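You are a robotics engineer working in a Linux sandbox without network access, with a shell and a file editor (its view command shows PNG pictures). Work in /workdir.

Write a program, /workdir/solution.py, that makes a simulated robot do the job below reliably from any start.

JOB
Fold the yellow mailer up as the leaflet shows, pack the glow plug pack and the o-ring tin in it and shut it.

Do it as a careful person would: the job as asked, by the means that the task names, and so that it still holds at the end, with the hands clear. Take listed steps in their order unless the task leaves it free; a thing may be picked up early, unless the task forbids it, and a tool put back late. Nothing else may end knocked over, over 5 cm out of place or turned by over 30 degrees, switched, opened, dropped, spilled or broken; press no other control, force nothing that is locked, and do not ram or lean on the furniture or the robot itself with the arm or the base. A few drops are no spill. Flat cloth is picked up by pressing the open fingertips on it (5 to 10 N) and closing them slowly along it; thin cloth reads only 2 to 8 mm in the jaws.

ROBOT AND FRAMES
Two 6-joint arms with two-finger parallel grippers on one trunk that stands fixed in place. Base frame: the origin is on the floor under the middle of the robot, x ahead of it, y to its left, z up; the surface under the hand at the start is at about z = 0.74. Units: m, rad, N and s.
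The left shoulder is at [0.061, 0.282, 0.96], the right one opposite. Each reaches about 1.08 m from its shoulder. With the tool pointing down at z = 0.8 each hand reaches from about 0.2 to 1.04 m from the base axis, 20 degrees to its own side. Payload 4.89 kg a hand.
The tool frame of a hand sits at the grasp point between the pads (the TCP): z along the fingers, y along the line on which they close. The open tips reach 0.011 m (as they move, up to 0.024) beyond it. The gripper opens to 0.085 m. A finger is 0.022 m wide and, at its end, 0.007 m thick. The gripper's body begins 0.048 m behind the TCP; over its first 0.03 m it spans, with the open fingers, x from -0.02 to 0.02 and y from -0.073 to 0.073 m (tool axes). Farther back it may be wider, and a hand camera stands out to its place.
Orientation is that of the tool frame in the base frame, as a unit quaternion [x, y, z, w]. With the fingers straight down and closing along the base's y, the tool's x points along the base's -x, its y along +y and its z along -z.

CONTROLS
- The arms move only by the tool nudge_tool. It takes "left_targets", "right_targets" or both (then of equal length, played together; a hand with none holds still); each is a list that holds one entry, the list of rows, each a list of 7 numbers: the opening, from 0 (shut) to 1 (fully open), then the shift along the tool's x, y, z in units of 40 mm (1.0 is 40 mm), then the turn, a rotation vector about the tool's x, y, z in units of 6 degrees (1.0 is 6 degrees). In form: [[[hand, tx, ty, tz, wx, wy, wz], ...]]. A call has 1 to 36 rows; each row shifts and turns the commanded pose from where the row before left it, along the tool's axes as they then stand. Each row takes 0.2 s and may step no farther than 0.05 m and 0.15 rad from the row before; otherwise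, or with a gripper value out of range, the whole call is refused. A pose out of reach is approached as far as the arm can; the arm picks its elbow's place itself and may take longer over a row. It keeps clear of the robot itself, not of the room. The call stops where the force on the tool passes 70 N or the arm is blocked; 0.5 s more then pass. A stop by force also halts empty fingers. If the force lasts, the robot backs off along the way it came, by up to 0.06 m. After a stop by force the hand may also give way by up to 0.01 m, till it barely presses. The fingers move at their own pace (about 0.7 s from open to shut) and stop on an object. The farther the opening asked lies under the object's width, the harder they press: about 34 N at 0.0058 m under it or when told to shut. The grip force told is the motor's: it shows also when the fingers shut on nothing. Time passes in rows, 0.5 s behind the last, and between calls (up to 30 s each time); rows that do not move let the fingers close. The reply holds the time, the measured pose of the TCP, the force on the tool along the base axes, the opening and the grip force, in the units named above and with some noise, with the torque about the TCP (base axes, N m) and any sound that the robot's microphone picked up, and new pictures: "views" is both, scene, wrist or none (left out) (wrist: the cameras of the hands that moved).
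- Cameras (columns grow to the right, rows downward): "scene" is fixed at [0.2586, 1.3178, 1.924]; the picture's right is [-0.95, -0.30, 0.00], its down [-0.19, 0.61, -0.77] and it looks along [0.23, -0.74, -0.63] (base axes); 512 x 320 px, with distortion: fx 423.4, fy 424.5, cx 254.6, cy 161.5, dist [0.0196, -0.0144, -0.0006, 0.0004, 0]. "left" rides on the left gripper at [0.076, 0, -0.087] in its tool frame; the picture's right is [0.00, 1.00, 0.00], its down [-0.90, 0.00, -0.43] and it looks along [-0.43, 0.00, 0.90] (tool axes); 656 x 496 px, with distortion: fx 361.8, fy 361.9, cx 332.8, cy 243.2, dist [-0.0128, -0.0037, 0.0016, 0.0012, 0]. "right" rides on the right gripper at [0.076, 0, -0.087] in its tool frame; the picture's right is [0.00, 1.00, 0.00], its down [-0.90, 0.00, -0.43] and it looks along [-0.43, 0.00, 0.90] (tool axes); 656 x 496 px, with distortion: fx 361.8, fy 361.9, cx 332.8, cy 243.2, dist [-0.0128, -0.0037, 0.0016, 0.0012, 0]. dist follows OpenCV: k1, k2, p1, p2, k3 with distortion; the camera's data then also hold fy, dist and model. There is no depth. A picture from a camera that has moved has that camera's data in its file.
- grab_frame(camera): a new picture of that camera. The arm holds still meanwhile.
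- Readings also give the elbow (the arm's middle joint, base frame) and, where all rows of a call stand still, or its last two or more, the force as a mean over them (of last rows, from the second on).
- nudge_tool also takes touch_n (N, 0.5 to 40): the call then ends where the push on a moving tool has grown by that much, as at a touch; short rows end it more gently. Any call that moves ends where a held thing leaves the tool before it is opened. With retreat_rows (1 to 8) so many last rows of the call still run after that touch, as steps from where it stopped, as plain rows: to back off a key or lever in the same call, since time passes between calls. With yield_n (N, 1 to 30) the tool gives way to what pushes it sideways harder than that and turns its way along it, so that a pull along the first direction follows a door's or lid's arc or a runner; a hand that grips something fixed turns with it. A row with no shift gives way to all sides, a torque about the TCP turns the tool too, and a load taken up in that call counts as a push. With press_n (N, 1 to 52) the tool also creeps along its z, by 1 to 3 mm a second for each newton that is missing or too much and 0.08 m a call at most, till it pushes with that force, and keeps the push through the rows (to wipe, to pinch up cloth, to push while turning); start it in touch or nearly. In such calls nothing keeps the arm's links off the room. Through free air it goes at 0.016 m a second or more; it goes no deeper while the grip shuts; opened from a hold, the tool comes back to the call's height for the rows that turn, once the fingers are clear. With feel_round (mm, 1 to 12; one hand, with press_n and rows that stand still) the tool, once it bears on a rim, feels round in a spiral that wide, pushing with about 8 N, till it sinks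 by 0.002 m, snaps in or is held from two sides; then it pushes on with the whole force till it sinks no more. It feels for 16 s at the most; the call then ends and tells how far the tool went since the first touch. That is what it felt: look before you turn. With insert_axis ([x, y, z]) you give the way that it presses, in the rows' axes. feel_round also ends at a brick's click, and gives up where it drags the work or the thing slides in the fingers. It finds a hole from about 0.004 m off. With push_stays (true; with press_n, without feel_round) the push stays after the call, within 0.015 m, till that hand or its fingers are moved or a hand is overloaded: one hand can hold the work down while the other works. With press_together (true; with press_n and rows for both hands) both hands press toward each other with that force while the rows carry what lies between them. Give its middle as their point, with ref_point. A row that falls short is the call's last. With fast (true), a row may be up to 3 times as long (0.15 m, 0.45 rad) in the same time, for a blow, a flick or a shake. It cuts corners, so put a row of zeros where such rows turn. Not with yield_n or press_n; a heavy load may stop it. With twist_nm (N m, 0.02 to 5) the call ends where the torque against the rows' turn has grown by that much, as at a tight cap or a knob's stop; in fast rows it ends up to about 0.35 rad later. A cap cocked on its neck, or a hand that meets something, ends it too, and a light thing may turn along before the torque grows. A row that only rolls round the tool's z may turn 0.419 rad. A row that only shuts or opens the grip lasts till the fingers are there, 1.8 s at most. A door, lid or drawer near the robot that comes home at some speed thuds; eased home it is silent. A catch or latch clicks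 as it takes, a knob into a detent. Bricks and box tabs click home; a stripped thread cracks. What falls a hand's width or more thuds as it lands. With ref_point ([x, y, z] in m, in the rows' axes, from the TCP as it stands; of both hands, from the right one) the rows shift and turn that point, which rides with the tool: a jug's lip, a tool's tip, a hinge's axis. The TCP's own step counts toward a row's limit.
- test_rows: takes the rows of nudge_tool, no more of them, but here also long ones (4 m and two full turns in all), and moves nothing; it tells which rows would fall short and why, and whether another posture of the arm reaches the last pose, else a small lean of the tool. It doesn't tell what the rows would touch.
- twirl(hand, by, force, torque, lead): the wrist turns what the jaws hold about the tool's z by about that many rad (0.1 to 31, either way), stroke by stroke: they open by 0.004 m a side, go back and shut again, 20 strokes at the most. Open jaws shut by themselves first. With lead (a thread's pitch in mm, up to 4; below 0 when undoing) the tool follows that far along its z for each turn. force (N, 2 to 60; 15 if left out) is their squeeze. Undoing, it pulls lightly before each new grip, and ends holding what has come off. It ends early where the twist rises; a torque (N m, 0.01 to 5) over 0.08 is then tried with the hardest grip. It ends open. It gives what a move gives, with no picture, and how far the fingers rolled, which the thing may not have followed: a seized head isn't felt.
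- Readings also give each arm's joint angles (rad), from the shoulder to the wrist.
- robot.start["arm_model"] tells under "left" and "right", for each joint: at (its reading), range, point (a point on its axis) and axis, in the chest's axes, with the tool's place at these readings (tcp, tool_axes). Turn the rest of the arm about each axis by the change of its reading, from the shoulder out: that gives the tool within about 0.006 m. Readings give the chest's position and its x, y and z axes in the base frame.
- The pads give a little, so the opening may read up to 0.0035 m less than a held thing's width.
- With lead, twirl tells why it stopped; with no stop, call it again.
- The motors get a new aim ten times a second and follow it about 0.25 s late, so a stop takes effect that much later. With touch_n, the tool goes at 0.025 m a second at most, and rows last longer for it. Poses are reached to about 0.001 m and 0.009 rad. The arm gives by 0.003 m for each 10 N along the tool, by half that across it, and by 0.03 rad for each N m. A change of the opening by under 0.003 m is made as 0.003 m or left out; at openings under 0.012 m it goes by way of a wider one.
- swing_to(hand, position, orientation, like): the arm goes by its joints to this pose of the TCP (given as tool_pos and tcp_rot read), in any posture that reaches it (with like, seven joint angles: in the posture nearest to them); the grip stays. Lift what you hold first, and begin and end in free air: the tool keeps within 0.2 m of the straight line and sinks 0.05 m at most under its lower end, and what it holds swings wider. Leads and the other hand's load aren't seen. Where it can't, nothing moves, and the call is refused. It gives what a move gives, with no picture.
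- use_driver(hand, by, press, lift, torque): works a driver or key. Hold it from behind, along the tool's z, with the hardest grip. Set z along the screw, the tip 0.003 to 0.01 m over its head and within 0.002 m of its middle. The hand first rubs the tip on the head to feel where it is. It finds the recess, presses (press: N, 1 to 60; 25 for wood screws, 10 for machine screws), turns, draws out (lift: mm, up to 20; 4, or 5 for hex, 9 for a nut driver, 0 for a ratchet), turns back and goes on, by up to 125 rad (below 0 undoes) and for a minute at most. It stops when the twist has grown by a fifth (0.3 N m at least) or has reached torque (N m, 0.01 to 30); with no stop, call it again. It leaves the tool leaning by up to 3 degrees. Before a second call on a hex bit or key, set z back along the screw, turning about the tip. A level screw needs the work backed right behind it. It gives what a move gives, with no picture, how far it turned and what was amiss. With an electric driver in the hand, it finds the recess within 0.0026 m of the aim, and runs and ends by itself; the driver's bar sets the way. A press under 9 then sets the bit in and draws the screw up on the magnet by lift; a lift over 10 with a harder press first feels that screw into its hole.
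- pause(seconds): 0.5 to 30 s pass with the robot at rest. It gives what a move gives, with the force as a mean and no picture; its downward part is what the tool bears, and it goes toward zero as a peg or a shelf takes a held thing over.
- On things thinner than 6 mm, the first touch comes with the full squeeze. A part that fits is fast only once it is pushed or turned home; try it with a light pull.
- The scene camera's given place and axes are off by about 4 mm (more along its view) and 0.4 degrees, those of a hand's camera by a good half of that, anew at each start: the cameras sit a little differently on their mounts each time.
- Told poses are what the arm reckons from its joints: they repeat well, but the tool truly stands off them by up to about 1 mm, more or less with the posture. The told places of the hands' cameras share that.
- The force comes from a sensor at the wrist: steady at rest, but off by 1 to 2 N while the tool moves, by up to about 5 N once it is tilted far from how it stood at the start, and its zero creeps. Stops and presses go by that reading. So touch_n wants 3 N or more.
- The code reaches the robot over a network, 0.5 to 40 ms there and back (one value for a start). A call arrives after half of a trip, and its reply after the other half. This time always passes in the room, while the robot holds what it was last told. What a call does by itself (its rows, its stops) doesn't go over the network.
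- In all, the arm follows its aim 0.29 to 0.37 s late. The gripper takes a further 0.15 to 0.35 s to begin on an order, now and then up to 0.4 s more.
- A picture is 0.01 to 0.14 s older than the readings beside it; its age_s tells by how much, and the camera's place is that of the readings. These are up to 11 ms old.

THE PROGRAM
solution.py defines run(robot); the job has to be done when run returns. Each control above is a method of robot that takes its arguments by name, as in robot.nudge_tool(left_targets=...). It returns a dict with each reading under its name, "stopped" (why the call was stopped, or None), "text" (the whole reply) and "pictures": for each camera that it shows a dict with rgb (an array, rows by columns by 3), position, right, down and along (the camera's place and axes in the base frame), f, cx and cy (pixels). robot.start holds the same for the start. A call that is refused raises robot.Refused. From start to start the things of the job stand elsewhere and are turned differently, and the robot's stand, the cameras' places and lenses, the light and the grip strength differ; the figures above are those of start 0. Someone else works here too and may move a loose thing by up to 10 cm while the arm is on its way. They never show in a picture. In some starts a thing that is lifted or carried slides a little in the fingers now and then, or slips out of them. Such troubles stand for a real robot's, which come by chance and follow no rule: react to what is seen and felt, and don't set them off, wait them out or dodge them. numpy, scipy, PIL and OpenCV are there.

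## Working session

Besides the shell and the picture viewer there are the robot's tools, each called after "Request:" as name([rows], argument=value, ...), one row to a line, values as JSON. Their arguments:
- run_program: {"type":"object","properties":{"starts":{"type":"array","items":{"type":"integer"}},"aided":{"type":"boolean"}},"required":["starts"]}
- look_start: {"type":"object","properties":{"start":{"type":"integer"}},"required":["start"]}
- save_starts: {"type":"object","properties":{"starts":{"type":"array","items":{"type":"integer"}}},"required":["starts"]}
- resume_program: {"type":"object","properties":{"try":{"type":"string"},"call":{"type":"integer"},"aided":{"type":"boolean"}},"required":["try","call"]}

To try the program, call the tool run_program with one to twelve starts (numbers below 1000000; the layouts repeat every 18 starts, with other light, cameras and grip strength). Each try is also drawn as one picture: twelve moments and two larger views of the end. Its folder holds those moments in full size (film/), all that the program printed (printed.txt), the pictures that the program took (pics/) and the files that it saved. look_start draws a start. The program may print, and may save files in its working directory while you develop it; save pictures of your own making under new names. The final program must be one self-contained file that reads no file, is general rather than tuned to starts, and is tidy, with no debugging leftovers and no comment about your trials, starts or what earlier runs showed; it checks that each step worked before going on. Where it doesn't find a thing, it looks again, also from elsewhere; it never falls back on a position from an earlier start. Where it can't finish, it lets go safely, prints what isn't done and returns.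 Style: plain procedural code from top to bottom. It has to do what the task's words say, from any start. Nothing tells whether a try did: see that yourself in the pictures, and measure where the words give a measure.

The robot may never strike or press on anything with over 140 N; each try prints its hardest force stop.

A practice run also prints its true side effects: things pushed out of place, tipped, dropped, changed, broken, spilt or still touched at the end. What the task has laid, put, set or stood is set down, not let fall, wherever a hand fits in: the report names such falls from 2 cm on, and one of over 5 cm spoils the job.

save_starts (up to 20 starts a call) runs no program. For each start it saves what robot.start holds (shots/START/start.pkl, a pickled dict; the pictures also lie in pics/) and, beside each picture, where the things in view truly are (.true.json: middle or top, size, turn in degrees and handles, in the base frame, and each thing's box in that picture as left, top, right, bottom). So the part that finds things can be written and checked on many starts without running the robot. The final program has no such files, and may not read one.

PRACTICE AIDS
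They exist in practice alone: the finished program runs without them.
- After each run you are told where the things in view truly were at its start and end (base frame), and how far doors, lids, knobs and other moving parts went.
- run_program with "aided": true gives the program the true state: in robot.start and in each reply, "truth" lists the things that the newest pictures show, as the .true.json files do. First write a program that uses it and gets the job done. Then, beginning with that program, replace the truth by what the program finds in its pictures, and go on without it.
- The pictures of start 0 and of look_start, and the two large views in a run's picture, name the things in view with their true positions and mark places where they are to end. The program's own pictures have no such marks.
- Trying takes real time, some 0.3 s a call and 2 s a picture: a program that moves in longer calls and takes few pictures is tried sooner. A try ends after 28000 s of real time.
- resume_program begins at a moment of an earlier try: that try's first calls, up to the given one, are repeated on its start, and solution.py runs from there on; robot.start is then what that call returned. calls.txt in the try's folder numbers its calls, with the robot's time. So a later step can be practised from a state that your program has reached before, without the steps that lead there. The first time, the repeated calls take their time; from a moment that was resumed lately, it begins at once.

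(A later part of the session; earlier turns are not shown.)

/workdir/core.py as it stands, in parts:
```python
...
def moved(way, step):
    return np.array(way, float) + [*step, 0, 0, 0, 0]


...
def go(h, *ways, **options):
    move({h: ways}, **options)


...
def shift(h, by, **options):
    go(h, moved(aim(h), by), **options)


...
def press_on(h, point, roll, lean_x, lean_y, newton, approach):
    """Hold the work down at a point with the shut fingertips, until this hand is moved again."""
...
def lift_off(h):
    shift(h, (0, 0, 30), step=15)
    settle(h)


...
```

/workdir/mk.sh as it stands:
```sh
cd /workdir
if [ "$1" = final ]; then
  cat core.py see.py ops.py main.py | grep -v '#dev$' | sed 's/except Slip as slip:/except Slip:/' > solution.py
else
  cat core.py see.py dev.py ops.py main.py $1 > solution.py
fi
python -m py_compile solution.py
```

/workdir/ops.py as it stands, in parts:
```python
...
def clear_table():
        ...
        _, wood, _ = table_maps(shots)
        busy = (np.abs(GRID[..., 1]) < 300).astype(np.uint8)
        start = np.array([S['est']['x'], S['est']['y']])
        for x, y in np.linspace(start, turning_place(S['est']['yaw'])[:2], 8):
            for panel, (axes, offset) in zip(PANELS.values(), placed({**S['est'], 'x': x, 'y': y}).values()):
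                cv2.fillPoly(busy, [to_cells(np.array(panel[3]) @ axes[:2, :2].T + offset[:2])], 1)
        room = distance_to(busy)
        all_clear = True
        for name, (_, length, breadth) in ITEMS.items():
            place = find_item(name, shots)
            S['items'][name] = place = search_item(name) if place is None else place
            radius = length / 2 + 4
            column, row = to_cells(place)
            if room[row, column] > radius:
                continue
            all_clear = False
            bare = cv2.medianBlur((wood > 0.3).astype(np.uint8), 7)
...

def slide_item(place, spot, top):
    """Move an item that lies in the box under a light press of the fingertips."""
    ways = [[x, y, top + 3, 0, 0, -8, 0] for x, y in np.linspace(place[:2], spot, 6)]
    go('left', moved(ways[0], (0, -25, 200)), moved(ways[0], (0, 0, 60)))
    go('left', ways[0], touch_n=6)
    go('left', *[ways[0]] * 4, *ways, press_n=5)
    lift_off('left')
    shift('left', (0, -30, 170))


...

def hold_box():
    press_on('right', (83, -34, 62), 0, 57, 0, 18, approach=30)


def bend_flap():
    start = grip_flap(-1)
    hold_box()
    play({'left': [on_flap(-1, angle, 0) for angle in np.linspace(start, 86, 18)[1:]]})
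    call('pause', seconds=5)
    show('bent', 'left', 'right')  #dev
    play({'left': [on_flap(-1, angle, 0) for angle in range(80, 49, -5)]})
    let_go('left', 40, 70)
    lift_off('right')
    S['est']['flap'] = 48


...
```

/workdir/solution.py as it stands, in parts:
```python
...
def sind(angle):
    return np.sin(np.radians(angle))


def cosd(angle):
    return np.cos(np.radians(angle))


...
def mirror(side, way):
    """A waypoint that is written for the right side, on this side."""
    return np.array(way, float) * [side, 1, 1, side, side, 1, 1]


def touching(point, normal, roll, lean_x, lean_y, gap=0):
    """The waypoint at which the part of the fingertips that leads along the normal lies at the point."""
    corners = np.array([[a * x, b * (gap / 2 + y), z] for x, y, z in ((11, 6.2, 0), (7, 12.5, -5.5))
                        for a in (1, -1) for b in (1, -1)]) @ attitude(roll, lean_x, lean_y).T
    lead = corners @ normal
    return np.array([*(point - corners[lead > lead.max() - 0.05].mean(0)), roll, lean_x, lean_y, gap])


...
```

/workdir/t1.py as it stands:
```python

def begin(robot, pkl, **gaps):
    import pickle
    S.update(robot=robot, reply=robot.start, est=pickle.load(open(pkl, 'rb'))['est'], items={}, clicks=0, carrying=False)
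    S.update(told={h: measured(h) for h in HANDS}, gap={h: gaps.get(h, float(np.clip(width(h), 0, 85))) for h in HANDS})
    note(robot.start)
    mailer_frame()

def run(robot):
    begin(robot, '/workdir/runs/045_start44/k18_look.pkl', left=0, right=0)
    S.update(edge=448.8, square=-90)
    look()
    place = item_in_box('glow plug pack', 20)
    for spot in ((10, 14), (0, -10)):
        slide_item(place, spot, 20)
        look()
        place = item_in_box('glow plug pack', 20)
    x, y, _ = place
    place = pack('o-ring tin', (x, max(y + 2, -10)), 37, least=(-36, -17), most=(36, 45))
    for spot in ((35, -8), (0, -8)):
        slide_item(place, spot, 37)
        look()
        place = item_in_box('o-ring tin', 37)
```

```bash
cd /workdir && python - <<'E'
s=open('ops.py').read()
old='''def slide_item(place, spot, top):
    """Move an item that lies in the box under a light press of the fingertips."""
    ways = [[x, y, top + 3, 0, 0, -8, 0] for x, y in np.linspace(place[:2], spot, 6)]
    go('left', moved(ways[0], (0, -25, 200)), moved(ways[0], (0, 0, 60)))
    go('left', ways[0], touch_n=6)
    go('left', *[ways[0]] * 4, *ways, press_n=5)
    lift_off('left')
    shift('left', (0, -30, 170))
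'''
new='''def hold_box():
    press_on('right', (83, -34, 62), 0, 57, 0, 18, approach=30)


def slide_item(place, spot, top):
    """Move an item that lies in the box under a light press of the fingertips."""
    ways = [[x, y, top + 3, 0, 0, -8, 0] for x, y in np.linspace(place[:2], spot, 6)]
    hold_box()
    go('left', moved(ways[0], (0, -25, 200)), moved(ways[0], (0, 0, 60)))
    go('left', ways[0], touch_n=6)
    go('left', *[ways[0]] * 4, *ways, press_n=5)
    lift_off('left')
    shift('left', (0, -30, 170))
    lift_off('right')
'''
assert old in s
s=s.replace(old,new)
old2='''def hold_box():
    press_on('right', (83, -34, 62), 0, 57, 0, 18, approach=30)


def bend_flap():'''
assert old2 in s
s=s.replace(old2,'def bend_flap():')
open('ops.py','w').write(s)
E
sh mk.sh t1.py; cat see.py
```

```text
# ---------------------------------------------------------------- pictures

# What the shut fingers hide in a hand's picture, in focal lengths from its middle.
FINGERS = [(-0.11, 0.04), (0.11, 0.04), (0.19, 0.25), (0.34, 0.25), (1.0, 0.62), (1.0, 1.0),
           (-1.0, 1.0), (-1.0, 0.68), (-0.34, 0.25), (-0.19, 0.25)]

# Maps of the table have cells of this size; GRID holds each cell's x and y in the base frame.
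CELL = 2.5
GRID = np.stack(np.meshgrid(np.arange(250, 1250, CELL), np.arange(-750, 750, CELL), indexing='ij'), -1)


def prepare(h, picture):
    """A picture as layers of colour classes, with its camera."""
    rgb = cv2.GaussianBlur(picture['rgb'].astype(np.float32), (0, 0), 0.7)
    log = np.log(rgb + 2)
    red_green, green_blue = log[..., 0] - log[..., 1], log[..., 1] - log[..., 2]
    yellow = np.minimum(green_blue - 1.3 * np.maximum(red_green, 0), 1.0) * np.clip(rgb[..., 1] / 20, 0, 1)
    card = yellow > 0.55
    clear = np.ones(card.shape, np.uint8)
    cv2.fillPoly(clear, [(np.array(FINGERS) * picture['f'] + [picture['cx'], picture['cy']]).astype(np.int32)], 0)
    return dict(
        pic=picture, rgb=rgb,  #dev
        hand=h, yellow=yellow, card=card, clear=clear, shade=log[..., 1],
        warmth=np.minimum(red_green + green_blue, 1) * (green_blue > 0.5 * red_green - 0.08),
        wood=~card & (red_green + green_blue > 0.45) & (red_green > 0.08) & (green_blue > np.maximum(0.2, 0.5 * red_green)),
        red=(red_green > 0.45) & (green_blue < 0.4 * red_green) & (rgb[..., 0] > 45),
        blue=(red_green + green_blue < -0.35) & (rgb[..., 2] > 45),
        at=1000 * np.array(picture['position']),
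        axes=np.array([picture['right'], picture['down'], picture['along']], float).T,
        lens=(picture['f'], picture.get('fy', picture['f']), picture['cx'], picture['cy'], *picture.get('dist', [0] * 5)))


def take(*hands):
    return [prepare(h, call('grab_frame', camera=h)['pictures'][h]) for h in hands]


def camera(shot, est):
    """Place and axes of a picture's camera, corrected for how it sits on its mount."""
    mount = np.array([est[shot['hand'], i] for i in range(6)])
    return shot['at'] + shot['axes'] @ mount[:3], shot['axes'] @ turn(mount[3:])


def project(shot, est, points):
    at, axes = camera(shot, est)
    local = (points - at) @ axes
    depth = np.maximum(local[..., 2], 1)
    x, y = np.clip(local[..., 0] / depth, -2, 2), np.clip(local[..., 1] / depth, -2, 2)
    fx, fy, cx, cy, k1, k2, p1, p2, k3 = shot['lens']
    r2 = x * x + y * y
    bend = 1 + r2 * (k1 + r2 * (k2 + r2 * k3))
    return np.stack([fx * (x * bend + 2 * p1 * x * y + p2 * (r2 + 2 * x * x)) + cx,
                     fy * (y * bend + p1 * (r2 + 2 * y * y) + 2 * p2 * x * y) + cy], -1)


def sample(layer, pixels):
    pixels = pixels.astype(np.float32)
    return cv2.remap(layer.astype(np.float32), pixels[..., 0], pixels[..., 1], cv2.INTER_LINEAR)


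def from_above(shot, height, *layers):
    """Layers of a picture as maps of a level plane at this height over the table."""
    pixels = project(shot, S['est'], np.dstack([GRID, np.full(GRID.shape[:2], S['est']['z'] + height)]))
    return [sample(shot[layer], pixels) for layer in layers]


def to_cells(points):
    """Column and row in a map for points (x, y)."""
    return np.round((np.asarray(points)[..., 1::-1] - GRID[0, 0, ::-1]) / CELL).astype(np.int32)


def disc(radius):
    size = 2 * int(radius / CELL) + 1
    return cv2.getStructuringElement(cv2.MORPH_ELLIPSE, (size, size))


def distance_to(mask):
    return CELL * np.minimum(cv2.distanceTransform((mask == 0).astype(np.uint8), cv2.DIST_L2, 5), 1000)


def table_maps(shots):
    """The shares of the pictures that show card and bare wood in each cell, and where anything was seen."""
    card, wood, seen = np.zeros((3, *GRID.shape[:2]), np.float32)
    for shot in shots:
        is_card, is_wood, clear = from_above(shot, 0, 'card', 'wood', 'clear')
        card, wood, seen = card + is_card * clear, wood + is_wood * clear, seen + clear
    return card / np.maximum(seen, 0.5), wood / np.maximum(seen, 0.5), seen > 0.9


def find_edge(shots):
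    """The table's front edge: its x at y = 0 and its direction toward the right. None where it is not seen."""
    card, wood, seen = table_maps(shots)
    top = cv2.morphologyEx((card + wood > 0.5).astype(np.uint8), cv2.MORPH_OPEN, disc(12))
    count, labels, stats, _ = cv2.connectedComponentsWithStats(top)
    if count < 2:
        return None
    first = np.argmax(labels == 1 + np.argmax(stats[1:, cv2.CC_STAT_AREA]), 0)
    column = np.arange(len(first))
    good = (first > 4) & seen[first - 4, column] & (wood[np.minimum(first + 3, len(wood) - 1), column] > 0.5)
    x, y = GRID[first[good], column[good]].T
    if len(x) < 80:
        return None
    slope, offset = siegelslopes(x - CELL / 2, y)
    return (offset, atand(-1, -slope)) if np.sum(np.abs(x - offset - slope * y) < 5) > 60 else None


def find_item(name, shots, top=17):
    """Middle (x, y) and direction of an item whose top is that high over the table. None where it is not seen."""
    colour, length, breadth = ITEMS[name]
    least, found = 22, None
    for shot in shots:
        tint, warmth = from_above(shot, top, colour, 'warmth')
        away = distance_to(cv2.morphologyEx((tint > 0.5).astype(np.uint8), cv2.MORPH_OPEN, np.ones((2, 2))))
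        around = cv2.blur((warmth > 0.45).astype(np.float32), (int(130 / CELL),) * 2)
        # Print and glare hide parts of the colour, so the item is what lies near it and is less warm than wood and card.
        for margin, limit in itertools.product((6, 20, 0.75 * length), (0.45, 0.33, 0.2)):
            body = ((away < margin) & (warmth < limit)).astype(np.uint8)
            body = cv2.morphologyEx(cv2.morphologyEx(body, cv2.MORPH_CLOSE, disc(3)), cv2.MORPH_OPEN, disc(8))
            for contour in cv2.findContours(body, cv2.RETR_EXTERNAL, cv2.CHAIN_APPROX_NONE)[0]:
                corners = cv2.boxPoints(cv2.minAreaRect(contour))[:, ::-1] * CELL + GRID[0, 0]
                short, long = sorted((corners[1] - corners[0], corners[2] - corners[1]), key=np.linalg.norm)
                misfit = abs(np.linalg.norm(long) + 1 - length) + abs(np.linalg.norm(short) + 1 - breadth)
                column, row = to_cells(corners.mean(0))
                if misfit < least and away[row, column] < length / 3 and around[row, column] > 0.3:
                    least, found = misfit, np.array([*corners.mean(0), atand(long[1], long[0])])
    return found


# ---------------------------------------------------------------- the model of the mailer

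def make_panels():
    """For each panel: its parent, a point on its crease, the crease's direction, and its outline in the flat blank."""
    def whole(half):
        return half + [(-x, y) for x, y in half[::-1]]

    panels = {
        'base': (None, (0, 0), (1, 0), whole([(83.3, -51.4), (83.3, 51.4)])),
        'front': ('base', (0, -51.4), (-1, 0), whole([(0.1, -100), (7.4, -103), (10.5, -110.5), (80, -110.5), (80, -51.4)])),
        'back': ('base', (0, 51.4), (1, 0), whole([(80, 51.4), (80, 110.8)])),
        'lid': ('back', (0, 110.8), (1, 0), whole([(72, 110.8), (72, 210)])),
        'flap': ('lid', (0, 210), (1, 0), whole([(67.5, 210), (67.5, 245), (65, 254), (58.5, 260.5), (49.5, 263)]))}
    ear = [(80, 54.5), (127.5, 54.5), (127.5, 92.5), (103, 107), (80, 108.5)]
    wing = [(72, 113.5), (80, 114), (92, 119.5), (103.5, 131), (121, 155), (121, 187), (72, 204)]
    for side in (-1, 1):
        for name, parent, crease, outline in (
                ('front ear', 'front', 80, [(x, -y) for x, y in ear]),
                ('back ear', 'back', 80, ear),
                ('wing', 'lid', 72, wing),
                ('wall', 'base', 83.3, [(83.3, -52.8), (142.3, -52.8), (142.3, 52.8), (83.3, 52.8)]),
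                ('top', ('wall', side), 142.3, [(142.3, -48.5), (149.2, -48.5), (149.2, 48.5), (142.3, 48.5)]),
                ('inner', ('top', side), 149.2, [(149.2, -48.5), (206.5, -45.5), (206.5, 45.5), (149.2, 48.5)])):
            panels[name, side] = (parent, (side * crease, 0), (0, -side), [(side * x, y) for x, y in outline])
    return panels


def make_rim():
    """Points every few mm along all outlines, the way out of the panel at each, and that panel's number."""
    points, outward, owner = [], [], []
    for number, panel in enumerate(PANELS.values()):
        outline = np.array(panel[3], np.float32)
        sense = np.sign(cv2.contourArea(outline, True))
        for a, b in zip(outline, np.roll(outline, -1, 0)):
            length = np.linalg.norm(b - a)
            for along in np.arange(4, length - 3, 5):
                points.append([*(a + (b - a) * along / length), 0])
                outward.append([sense * (b[1] - a[1]) / length, sense * (a[0] - b[0]) / length, 0])
                owner.append(number)
    return np.array(points, float), np.array(outward, float), np.array(owner)


PANELS = make_panels()
RIM, OUTWARD, OWNER = make_rim()
MOUNTS = {(h, i): 2 if i < 3 else 0.25 for h in HANDS for i in range(6)}


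def first_estimate():
    """An estimate holds the mailer's pose, each crease's angle, the cameras' mounts and how far blur widens an outline."""
    return {**dict.fromkeys([*PANELS, *MOUNTS, 'x', 'y', 'yaw', 'blur'], 0.0), 'z': TABLE}


def placed(est):
    """The turn and shift that take each panel from the flat blank to its place in the base frame."""
    places = {}
    for name, (parent, point, direction, _) in PANELS.items():
        if parent is None:
            places[name] = turn([0, 0, est['yaw']]), np.array([est['x'], est['y'], est['z'] + 1.4])
        else:
            axes, offset = places[parent]
            fold, point = turn(np.array([*direction, 0]) * est[name]), np.array([*point, 0])
            places[name] = axes @ fold, offset + axes @ (point - fold @ point)
    return places


def rim_in_base(places, points, owner):
    axes, offset = [np.array(part)[owner] for part in zip(*places.values())]
    return np.einsum('nij,nj->ni', axes, points) + offset


def outline_matches(shot, est, span):
    """Rim points on the model's silhouette, each with the place within span pixels where the yellow ends in the picture."""
    places = placed(est)
    faces = np.array([1.4 * np.sign((shot['at'] - offset) @ axes[:, 2]) for axes, offset in places.values()])
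    mask = np.zeros(shot['card'].shape, np.uint8)
    for panel, face, (axes, offset) in zip(PANELS.values(), faces, places.values()):
        corners = project(shot, est, np.array([(x, y, face) for x, y in panel[3]]) @ axes.T + offset)
        cv2.fillPoly(mask, [np.round(16 * corners).astype(np.int32)], 1, shift=4)
    mask = cv2.morphologyEx(mask, cv2.MORPH_CLOSE, np.ones((3, 3)))

    points = RIM + faces[OWNER, None] * UP
    pixel, outer, along = [project(shot, est, rim_in_base(places, points + step, OWNER))
                           for step in (0, OUTWARD, np.cross(UP, OUTWARD))]
    normal = (along - pixel)[:, ::-1] * [1, -1]
    normal *= (np.sign(np.sum(normal * (outer - pixel), 1)) / np.maximum(np.linalg.norm(normal, axis=1), 1e-9))[:, None]

    def across(layer, steps):
        return sample(layer, pixel[:, None] + normal[:, None] * np.array(steps, float)[:, None])

    on_rim = (across(mask, (2.5, 4, 6)).max(1) < 0.1) & (across(mask, (-2, -4)).min(1) > 0.9)
    on_rim &= across(shot['clear'], (-span - 2, 0, span + 2)).min(1) > 0.9
    steps = np.arange(-span - 2, span + 2.1, 0.5)
    yellow = across(shot['yellow'], steps)
    fall, steps = (yellow[:, :-6] - yellow[:, 6:]) * (yellow[:, :-6] > 0.5), steps[3:-3]
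    peak = np.argmax(fall * (1 - 0.3 * np.abs(steps) / span), 1)
    height = fall[np.arange(len(peak)), peak]
    weight = np.clip(fall - 0.5 * height[:, None], 0, None) * (np.abs(steps - steps[peak, None]) < 2.1)
    goal = pixel + normal * ((weight * steps).sum(1) / np.maximum(weight.sum(1), 1e-6))[:, None]
    chosen = on_rim & (height > 0.2)
    return points[chosen], OWNER[chosen], normal[chosen], goal[chosen], on_rim.sum()


def fit(shots, est, spread, spans=(14, 8, 4, 3)):
    """Fit the values named in spread to the outlines, each held to its old value by that much.

    Gives the new estimate and the share of the outline that agrees with it.
    """
    names, sigma = list(spread), np.array(list(spread.values()), float)
    old = np.array([est[name] for name in names], float)

    def with_values(values):
        return {**est, **dict(zip(names, values))}

    def errors(values, matches):
        trial = with_values(values)
        places = placed(trial)
        return trial['blur'] + np.concatenate([np.sum((project(shot, trial, rim_in_base(places, points, owner)) - goal) * normal, 1)
                                               for shot, (points, owner, normal, goal, _) in zip(shots, matches)])

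    values = old
    for span in spans:
        matches = [outline_matches(shot, with_values(values), span) for shot in shots]
        error = errors(values, matches)
        slopes = np.array([errors(values + 0.05 * unit, matches) - error for unit in np.eye(len(names))]).T / 0.05
        change = np.zeros(len(names))
        for _ in range(6):
            weighted = slopes.T * 0.25 / (1 + ((error + slopes @ change) / (span / 5)) ** 2)
            change = np.linalg.solve(weighted @ slopes + np.diag(sigma ** -2), (old - values) / sigma ** 2 - weighted @ error)
        values = values + change
    return with_values(values), np.sum(np.abs(error + slopes @ change) < 1.6) / max(sum(match[4] for match in matches), 60)


def mismatch(shot, est):
    """How badly the model explains a picture: yellow where it has none or the reverse, and uneven shade within a panel."""
    card, clear, shade = shot['card'][::2, ::2], shot['clear'][::2, ::2] > 0, shot['shade'][::2, ::2]
    at, view = camera(shot, est)
    fx, fy, cx, cy = shot['lens'][:4]
    labels, nearness = np.zeros(card.shape, np.uint8), np.zeros(card.shape)
    for label, (name, (axes, offset)) in enumerate(placed(est).items(), 1):
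        mask = np.zeros_like(labels)
        corners = project(shot, est, np.array(PANELS[name][3]) @ axes[:, :2].T + offset)
        cv2.fillPoly(mask, [np.round(8 * corners).astype(np.int32)], 1, shift=4)
        v, u = np.nonzero(mask)
        plane = axes[:, 2] @ view / ((offset - at) @ axes[:, 2] + 1e-6)
        near = plane[0] * (2 * u - cx) / fx + plane[1] * (2 * v - cy) / fy + plane[2]
        shown = near > nearness[v, u]
        labels[v[shown], u[shown]], nearness[v[shown], u[shown]] = label, near[shown]
    inside = (labels > 0) & card & clear
    owner, shade = labels[inside], shade[inside]
    means = np.bincount(owner, shade, 1) / np.maximum(np.bincount(owner, minlength=1), 1)
    return np.sum(((labels > 0) != card) & clear) + 0.8 * np.minimum(((shade - means[owner]) / 0.45) ** 2, 1).sum()


def scan(shots, est, name, values):
    """The estimate with one value changed to what explains the pictures best; in doubt, it changes little."""
    step = values[1] - values[0]
    for _ in range(2):
        best = min(values, key=lambda value: abs(value - est[name]) + sum(mismatch(shot, {**est, name: value}) for shot in shots))
        values = best + step * np.array([0, -0.25, 0.25, -0.5, 0.5])
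    return {**est, name: best}


def find_blank(shots):
    """The estimate for the flat blank, wherever it lies. None where it is not seen."""
    card, _, seen = table_maps(shots)
    evidence = cv2.resize((2 * card - 1) * seen, None, fx=0.5, fy=0.5, interpolation=cv2.INTER_AREA).astype(np.float32)
    half = int(280 / (2 * CELL))
    evidence = cv2.copyMakeBorder(evidence, half, half, half, half, cv2.BORDER_CONSTANT)
    best, rough = 0.45, None
    for yaw in range(-180, 180, 4):
        shape = np.zeros((2 * half + 1, 2 * half + 1), np.uint8)
        for panel in PANELS.values():
            cells = (np.array(panel[3]) @ turn([0, 0, yaw])[:2, :2].T)[:, ::-1] / (2 * CELL) + half
            cv2.fillPoly(shape, [np.round(cells).astype(np.int32)], 1)
        pattern = (2.0 * shape - cv2.dilate(shape, disc(8))).astype(np.float32)
        _, score, _, (column, row) = cv2.minMaxLoc(cv2.matchTemplate(evidence, pattern / np.abs(pattern).sum(), cv2.TM_CCORR))
        if score > best:
            x, y = GRID[2 * row, 2 * column] + CELL / 2
            best, rough = score, dict(x=x, y=y, yaw=yaw)
    if rough is None:
        return None
    est, agree = fit(shots, {**S['est'], **rough}, dict(x=30, y=30, yaw=10))
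    return est if agree > 0.3 else None


def measure(shots, est, parts):
    """Fit the mailer, starting from an estimate that is about right but for the angles of these parts."""
    spread = dict(x=20, y=20, yaw=8, lid=3, flap=3, front=4, back=5)
    spread.update({name: 4 for name in PANELS if name[0] in ('wing', 'front ear', 'back ear')})
    if max(est['wall', -1], est['wall', 1]) > 84:
        spread.update(front=0.7, back=0.7)
    est, agree = fit(shots, est, spread)
    for _ in range(2):
        before = est
        for name in parts:
            est = scan(shots, est, name, np.arange(-6, 101 if name in ('lid', 'back') else 127, 6.0))
        est, agree = fit(shots, est, {name: sigma for name, sigma in spread.items() if name not in parts})
        if all(abs(est[name] - before[name]) < 8 for name in parts):
            break
    return est, agree
```

Request:
resume_program(try="045_start44", call=248, aided=true)

```text
start 44: the program ran to its end; ended at 639 s after 89 calls; force stops 0; side effects: none; picture: runs/047_start44/film.png
truly, at the start (base frame, m): yellow mailer middle [0.603, -0.12, 0.741], turned -95.0 degrees; glow plug pack middle [0.822, 0.186, 0.748], turned -43.0 degrees; yellow mailer inside top [0.607, -0.12, 0.743], turned -95.0 degrees; o-ring tin middle [0.73, -0.315, 0.748], turned -41.0 degrees; yellow mailer right inner wall middle [0.587, -0.297, 0.741], turned to -0.0 degrees (shut 90.0, open 0.0); yellow mailer right wall top middle [0.59, -0.265, 0.741], turned to -0.0 degrees (shut 90.0, open 0.0); yellow mailer right outer wall middle [0.593, -0.232, 0.741], turned to -0.0 degrees (shut 90.0, open 0.0); yellow mailer right front ear middle [0.515, -0.214, 0.741], turned to -0.0 degrees (shut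 90.0, open 0.0); yellow mailer right back ear middle [0.673, -0.229, 0.741], turned to 0.0 degrees (shut 90.0, open 0.0); yellow mailer front wall middle [0.523, -0.112, 0.741], turned to 0.0 degrees (shut 90.0, open 0.0); yellow mailer back wall middle [0.684, -0.127, 0.741], turned to -0.0 degrees (shut 90.0, open 0.0); yellow mailer right lid wing middle [0.755, -0.228, 0.741], turned to 0.0 degrees (shut 90.0, open 0.0); yellow mailer lid middle [0.763, -0.134, 0.741], turned to -0.0 degrees (shut 90.0, open 0.0); yellow mailer left front ear middle [0.534, -0.01, 0.741], turned to -0.0 degrees (shut 90.0, open 0.0); yellow mailer left outer wall middle [0.614, -0.007, 0.741], turned to -0.0 degrees (shut 90.0, open 0.0); yellow mailer left back ear middle [0.692, -0.025, 0.741], turned to 0.0 degrees (shut 90.0, open 0.0)
truly, at the end (base frame, m): yellow mailer middle [0.558, 0.003, 0.741], turned -93.0 degrees; glow plug pack middle [0.555, 0.001, 0.751], turned -89.0 degrees; yellow mailer inside top [0.562, 0.003, 0.743], turned -93.0 degrees; o-ring tin middle [0.55, 0.0, 0.768], turned -46.0 degrees; yellow mailer left lid wing middle [0.616, 0.093, 0.851], turned to 0.0 degrees (shut 90.0, open 0.0); yellow mailer right lid wing middle [0.605, -0.093, 0.851], turned to 0.0 degrees (shut 90.0, open 0.0); yellow mailer left wall top middle [0.563, 0.083, 0.8], turned to 93.2 degrees (shut 90.0, open 0.0); yellow mailer tuck flap middle [0.612, 0.0, 0.926], turned to 1.1 degrees (shut 90.0, open 0.0); yellow mailer right wall top middle [0.553, -0.077, 0.8], turned to 94.4 degrees (shut 90.0, open 0.0); yellow mailer left front ear middle [0.534, 0.085, 0.77], turned to 89.4 degrees (shut 90.0, open 0.0); yellow mailer right front ear middle [0.524, -0.075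, 0.77], turned to 89.4 degrees (shut 90.0, open 0.0); yellow mailer left outer wall middle [0.563, 0.087, 0.771], turned to 89.5 degrees (shut 90.0, open 0.0); yellow mailer right outer wall middle [0.553, -0.08, 0.771], turned to 89.5 degrees (shut 90.0, open 0.0); yellow mailer left inner wall middle [0.562, 0.08, 0.771], turned to 86.1 degrees (shut 90.0, open 0.0); yellow mailer right inner wall middle [0.553, -0.073, 0.771], turned to 84.9 degrees (shut 90.0, open 0.0); yellow mailer lid middle [0.611, 0.0, 0.85], turned to -1.4 degrees (shut 90.0, open 0.0)
truly, parts that move: yellow mailer right inner wall turns from 90 (shut) to 0 (open) degrees: -0 at the start, -0 to 85.8 on the way, 84.9 at the end; yellow mailer right wall top turns from 90 (shut) to 0 (open) degrees: -0 at the start, -0 to 94.8 on the way, 94.4 at the end; yellow mailer right outer wall turns from 90 (shut) to 0 (open) degrees: -0 at the start, -0 to 89.6 on the way, 89.5 at the end; yellow mailer right front ear turns from 90 (shut) to 0 (open) degrees: -0 at the start, -0 to 89.5 on the way, 89.4 at the end; yellow mailer right back ear turns from 90 (shut) to 0 (open) degrees: 0 at the start, 0 to 89.4 on the way, 89.4 at the end; yellow mailer front wall turns from 90 (shut) to 0 (open) degrees: 0 at the start, 0 to 89.9 on the way, 89.9 at the end; yellow mailer back wall turns from 90 (shut) to 0 (open) degrees: -0 at the start, -0 to 89.9 on the way, 89.9 at the end; yellow mailer right lid wing turns from 90 (shut) to 0 (open) degrees: 0 at the start, 0 to 0 on the way, 0 at the end
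```

```bash
cd /workdir && cat runs/047_start44/log.txt | cut -c1-220 | tail -40; cat runs/047_start44/printed.txt | tail
```

```text
[4] look 0.83 559 3 -94 [ 1.9  0.4 -0.  -2.3]
[7] glow plug pack inside [ -2.6  -4.6 179.3]
[16] astray right 14
[19] look 0.77 559 3 -94 [ 2.2 -0.1  0.2 -2.3]
[22] glow plug pack inside [  5.7  10.8 180.4]
[31] astray right 14
[34] look 0.84 559 4 -94 [ 1.1  0.8 -1.  -2.3]
[37] glow plug pack inside [  2.7  -1.4 184. ]
[48] o-ring tin [ 730.  -348.8   90. ] grip 53.2 17.4
[52] down r:[ 3  1 26] F[ 1.   1.4 -0.7] w53.2 lt=93 li=86 rt=94 ri=85
[57] look 0.76 559 3 -94 [ 1.3  0.  -0.8 -2.3]
[60] o-ring tin inside [ -0.2   1.3 228.8]
[69] astray right 15
[72] look 0.84 560 3 -94 [ 1.8 -0.1 -0.9 -2.3]
[75] o-ring tin inside [ 33.4  -6.3 183.9]
[84] astray right 14
[87] look 0.74 560 3 -94 [ 2.   0.1 -0.7 -2.3]
[90] o-ring tin inside [  1.7  -6.8 228.7]
```

View /workdir/runs/047_start44/film.png

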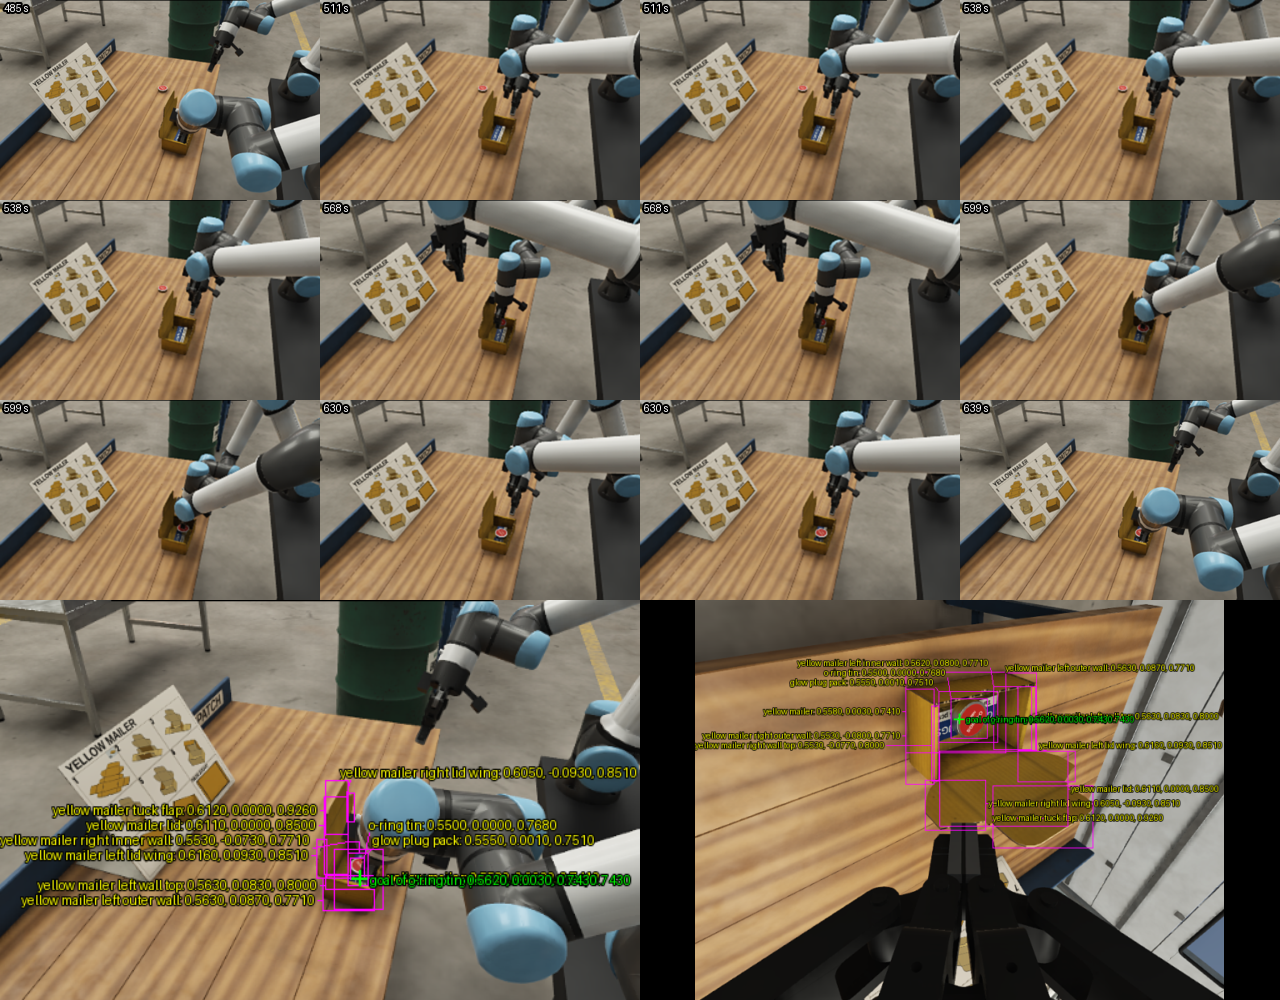

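```bash
cd /workdir && sh mk.sh final && cp solution.py final_v1.py && grep -nE "\b(say|show|keep|compare|note)\(|truth|pickle|open\(|#dev|slip\b" solution.py; python -m pyflakes solution.py 2>&1 | head; wc solution.py; awk 'length>140' solution.py | wc -l; awk '{ if (length>m) m=length } END {print m}' solution.py; python - <<'E'
import ast,re
src=open('/workdir/solution.py').read()
t=ast.parse(src)
names=[n.name for n in t.body if isinstance(n,(ast.FunctionDef,ast.ClassDef))]
for n in t.body:
    if isinstance(n,ast.Assign):
        for tg in n.targets:
            names+= [x.id for x in ast.walk(tg) if isinstance(x,ast.Name)]
for n in names:
    c=len(re.findall(r'\b'+n+r'\b',src))
    if c<2: print('unused',n)
# unused locals
for f in ast.walk(t):
    if isinstance(f,ast.FunctionDef):
        st={x.id for x in ast.walk(f) if isinstance(x,ast.Name) and isinstance(x.ctx,ast.Store)}|{a.arg for a in f.args.args}
        ld={x.id for x in ast.walk(f) if isinstance(x,ast.Name) and isinstance(x.ctx,ast.Load)}
        u=st-ld-{'_'}
        if u: print(f.name,u)
E
grep -n '#' solution.py | grep -v -- '-----'
```

```text
python3.13: No module named pyflakes
 1246  7398 55013 solution.py
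3
148
unused run
clear_table {'breadth'}
21:# What the program knows as it goes: readings, commanded poses, the work frame and the estimate of the mailer.
179:        # Card that slides between the jaws is reported as a lost load; that matters only while an item is carried.
267:# What the shut fingers hide in a hand's picture, in focal lengths from its middle.
271:# Maps of the table have cells of this size; GRID holds each cell's x and y in the base frame.
377:        # Print and glare hide parts of the colour, so the item is what lies near it and is less warm than wood and card.
595:# Places to look from: over the whole table (robot's frame), and at the mailer (about its middle). All for the right hand.
774:    # The hand leans forward to clear the upright lid; the pack's length runs across the box.
918:        # Pressing the overhanging front wall down rocks the lid's end up, so that a finger gets under it.
1084:        # The holding hand is told its pose as well, so that it keeps its load if the move is interrupted.
1120:            # The finished box is set back from the table's edge, but kept within reach.
1174:        # The holding hand leaves before the wing comes down past it.
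1189:# The least angles at which a part counts as folded.
1233:        # The tin goes on top of the pack, and both keep clear of where the lid's wings and flap will come.
```

```bash
cd /workdir && sed -i "s/for name, (_, length, breadth) in ITEMS.items():/for name, (_, length, _) in ITEMS.items():/" ops.py && awk 'length>134 {print FILENAME": "FNR": "$0}' core.py see.py ops.py main.py
```

```text
ops.py: 209:     go(h, [*spot, 100, roll, 0, lean, gap + 10], [spot[0], -50, 130, roll, 0, lean, gap + 10], [side * 150, -70, 230, roll / 2, side * 15, lean, 0])
ops.py: 482:         return mirror(side, touching(point - 1.4 * normal, normal, 0, np.interp(angle, [20, 90], [45, 15]), np.interp(angle, [20, 60], [0, -13])))
ops.py: 487:         return mirror(side, touching(point - 1.4 * normal, normal, 0, np.interp(angle, [0, 60], [15, 0]), -13, np.interp(angle, [20, 70], [0, 55])))
ops.py: 503:         return mirror(side, [x - gap / 2 * cosd(lean), 0, z + gap / 2 * sind(lean), 0, lean, np.interp(angle, [30, 80], [0, -13]), gap])
```

```bash
cd /workdir && python - <<'E'
s=open('ops.py').read()
def rep(a,b):
    global s
    assert s.count(a)==1,a
    s=s.replace(a,b)
rep("""    go(h, [*spot, 100, roll, 0, lean, gap + 10], [spot[0], -50, 130, roll, 0, lean, gap + 10], [side * 150, -70, 230, roll / 2, side * 15, lean, 0])
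""","""    go(h, [*spot, 100, roll, 0, lean, gap + 10], [spot[0], -50, 130, roll, 0, lean, gap + 10],
       [side * 150, -70, 230, roll / 2, side * 15, lean, 0])
""")
rep("""        return mirror(side, touching(point - 1.4 * normal, normal, 0, np.interp(angle, [20, 90], [45, 15]), np.interp(angle, [20, 60], [0, -13])))
""","""        lean_x, lean_y = np.interp(angle, [20, 90], [45, 15]), np.interp(angle, [20, 60], [0, -13])
        return mirror(side, touching(point - 1.4 * normal, normal, 0, lean_x, lean_y))
""")
rep("""        return mirror(side, touching(point - 1.4 * normal, normal, 0, np.interp(angle, [0, 60], [15, 0]), -13, np.interp(angle, [20, 70], [0, 55])))
""","""        lean_x, gap = np.interp(angle, [0, 60], [15, 0]), np.interp(angle, [20, 70], [0, 55])
        return mirror(side, touching(point - 1.4 * normal, normal, 0, lean_x, -13, gap))
""")
rep("""        return mirror(side, [x - gap / 2 * cosd(lean), 0, z + gap / 2 * sind(lean), 0, lean, np.interp(angle, [30, 80], [0, -13]), gap])
""","""        forward = np.interp(angle, [30, 80], [0, -13])
        return mirror(side, [x - gap / 2 * cosd(lean), 0, z + gap / 2 * sind(lean), 0, lean, forward, gap])
""")
open('ops.py','w').write(s)
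E
sh mk.sh final && cp solution.py final_v1.py && tail -62 solution.py
```

```text
# ---------------------------------------------------------------- the job

# The least angles at which a part counts as folded.
WALL_RAISED, EAR_FOLDED, WALL_LOCKED, WING_FOLDED, FLAP_BENT, FLAP_TUCKED, LID_SHUT = 66, 64, 84, 76, 36, 82, 86.5


def fold(what, action, least, also=()):
    """Do a step until each part in least is seen folded that far. The parts in also are measured when it has failed."""
    for _ in range(4):
        try:
            action()
        except Slip:
            withdraw()
        look(*least)
        if all(S['est'][name] >= angle for name, angle in least.items()):
            return
        if also:
            look(*least, *also)
    raise Failed(f'{what} did not stay folded')


def find_table():
    (S['edge'], S['square']), shots = search('edge of the table', find_edge, least=2)
    S['est'] = find_blank(shots) or search('mailer', find_blank)[0]
    calibrate()
    S['edge'], S['square'] = find_edge(shots) or (S['edge'], S['square'])


def run(robot):
    S.update(robot=robot, reply=robot.start, est=first_estimate(), items={}, clicks=0, carrying=False)
    S.update(told={h: measured(h) for h in HANDS}, gap={h: float(np.clip(width(h), 0, 85)) for h in HANDS})
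    left_to_do = ['folding the mailer up', 'packing the glow plug pack', 'packing the o-ring tin', 'shutting the mailer']
    try:
        find_table()
        clear_table()
        position_blank(6)
        calibrate()

        fold('the back wall', raise_back_wall, {'back': WALL_RAISED})
        fold('the front wall', raise_front_wall, {'front': WALL_RAISED})
        for side in (1, -1):
            fold('an ear', lambda: fold_ears(side), {('back ear', side): EAR_FOLDED, ('front ear', side): EAR_FOLDED})
        for side in (-1, 1):
            fold('a side wall', lambda: fold_side_wall(side), {('wall', side): WALL_LOCKED}, also=[('top', side), ('inner', side)])
        left_to_do.pop(0)

        # The tin goes on top of the pack, and both keep clear of where the lid's wings and flap will come.
        x, y, _ = pack('glow plug pack', (0, -10), 20, least=(-8, -20), most=(8, 2))
        left_to_do.pop(0)
        pack('o-ring tin', (x, max(y + 2, -10)), 37, least=(-36, -17), most=(36, 45))
        left_to_do.pop(0)

        for side in (-1, 1):
            fold('a wing of the lid', lambda: fold_wing(side), {('wing', side): WING_FOLDED})
        fold('the tuck flap', bend_flap, {'flap': FLAP_BENT})
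        fold('the lid', shut_lid, {'lid': LID_SHUT, 'flap': FLAP_TUCKED})
        print('The mailer is folded, packed and shut.')
    except (Failed, Slip) as trouble:
        withdraw()
        print(f'Stopped: {trouble}. Not done: {", ".join(left_to_do)}.')
```

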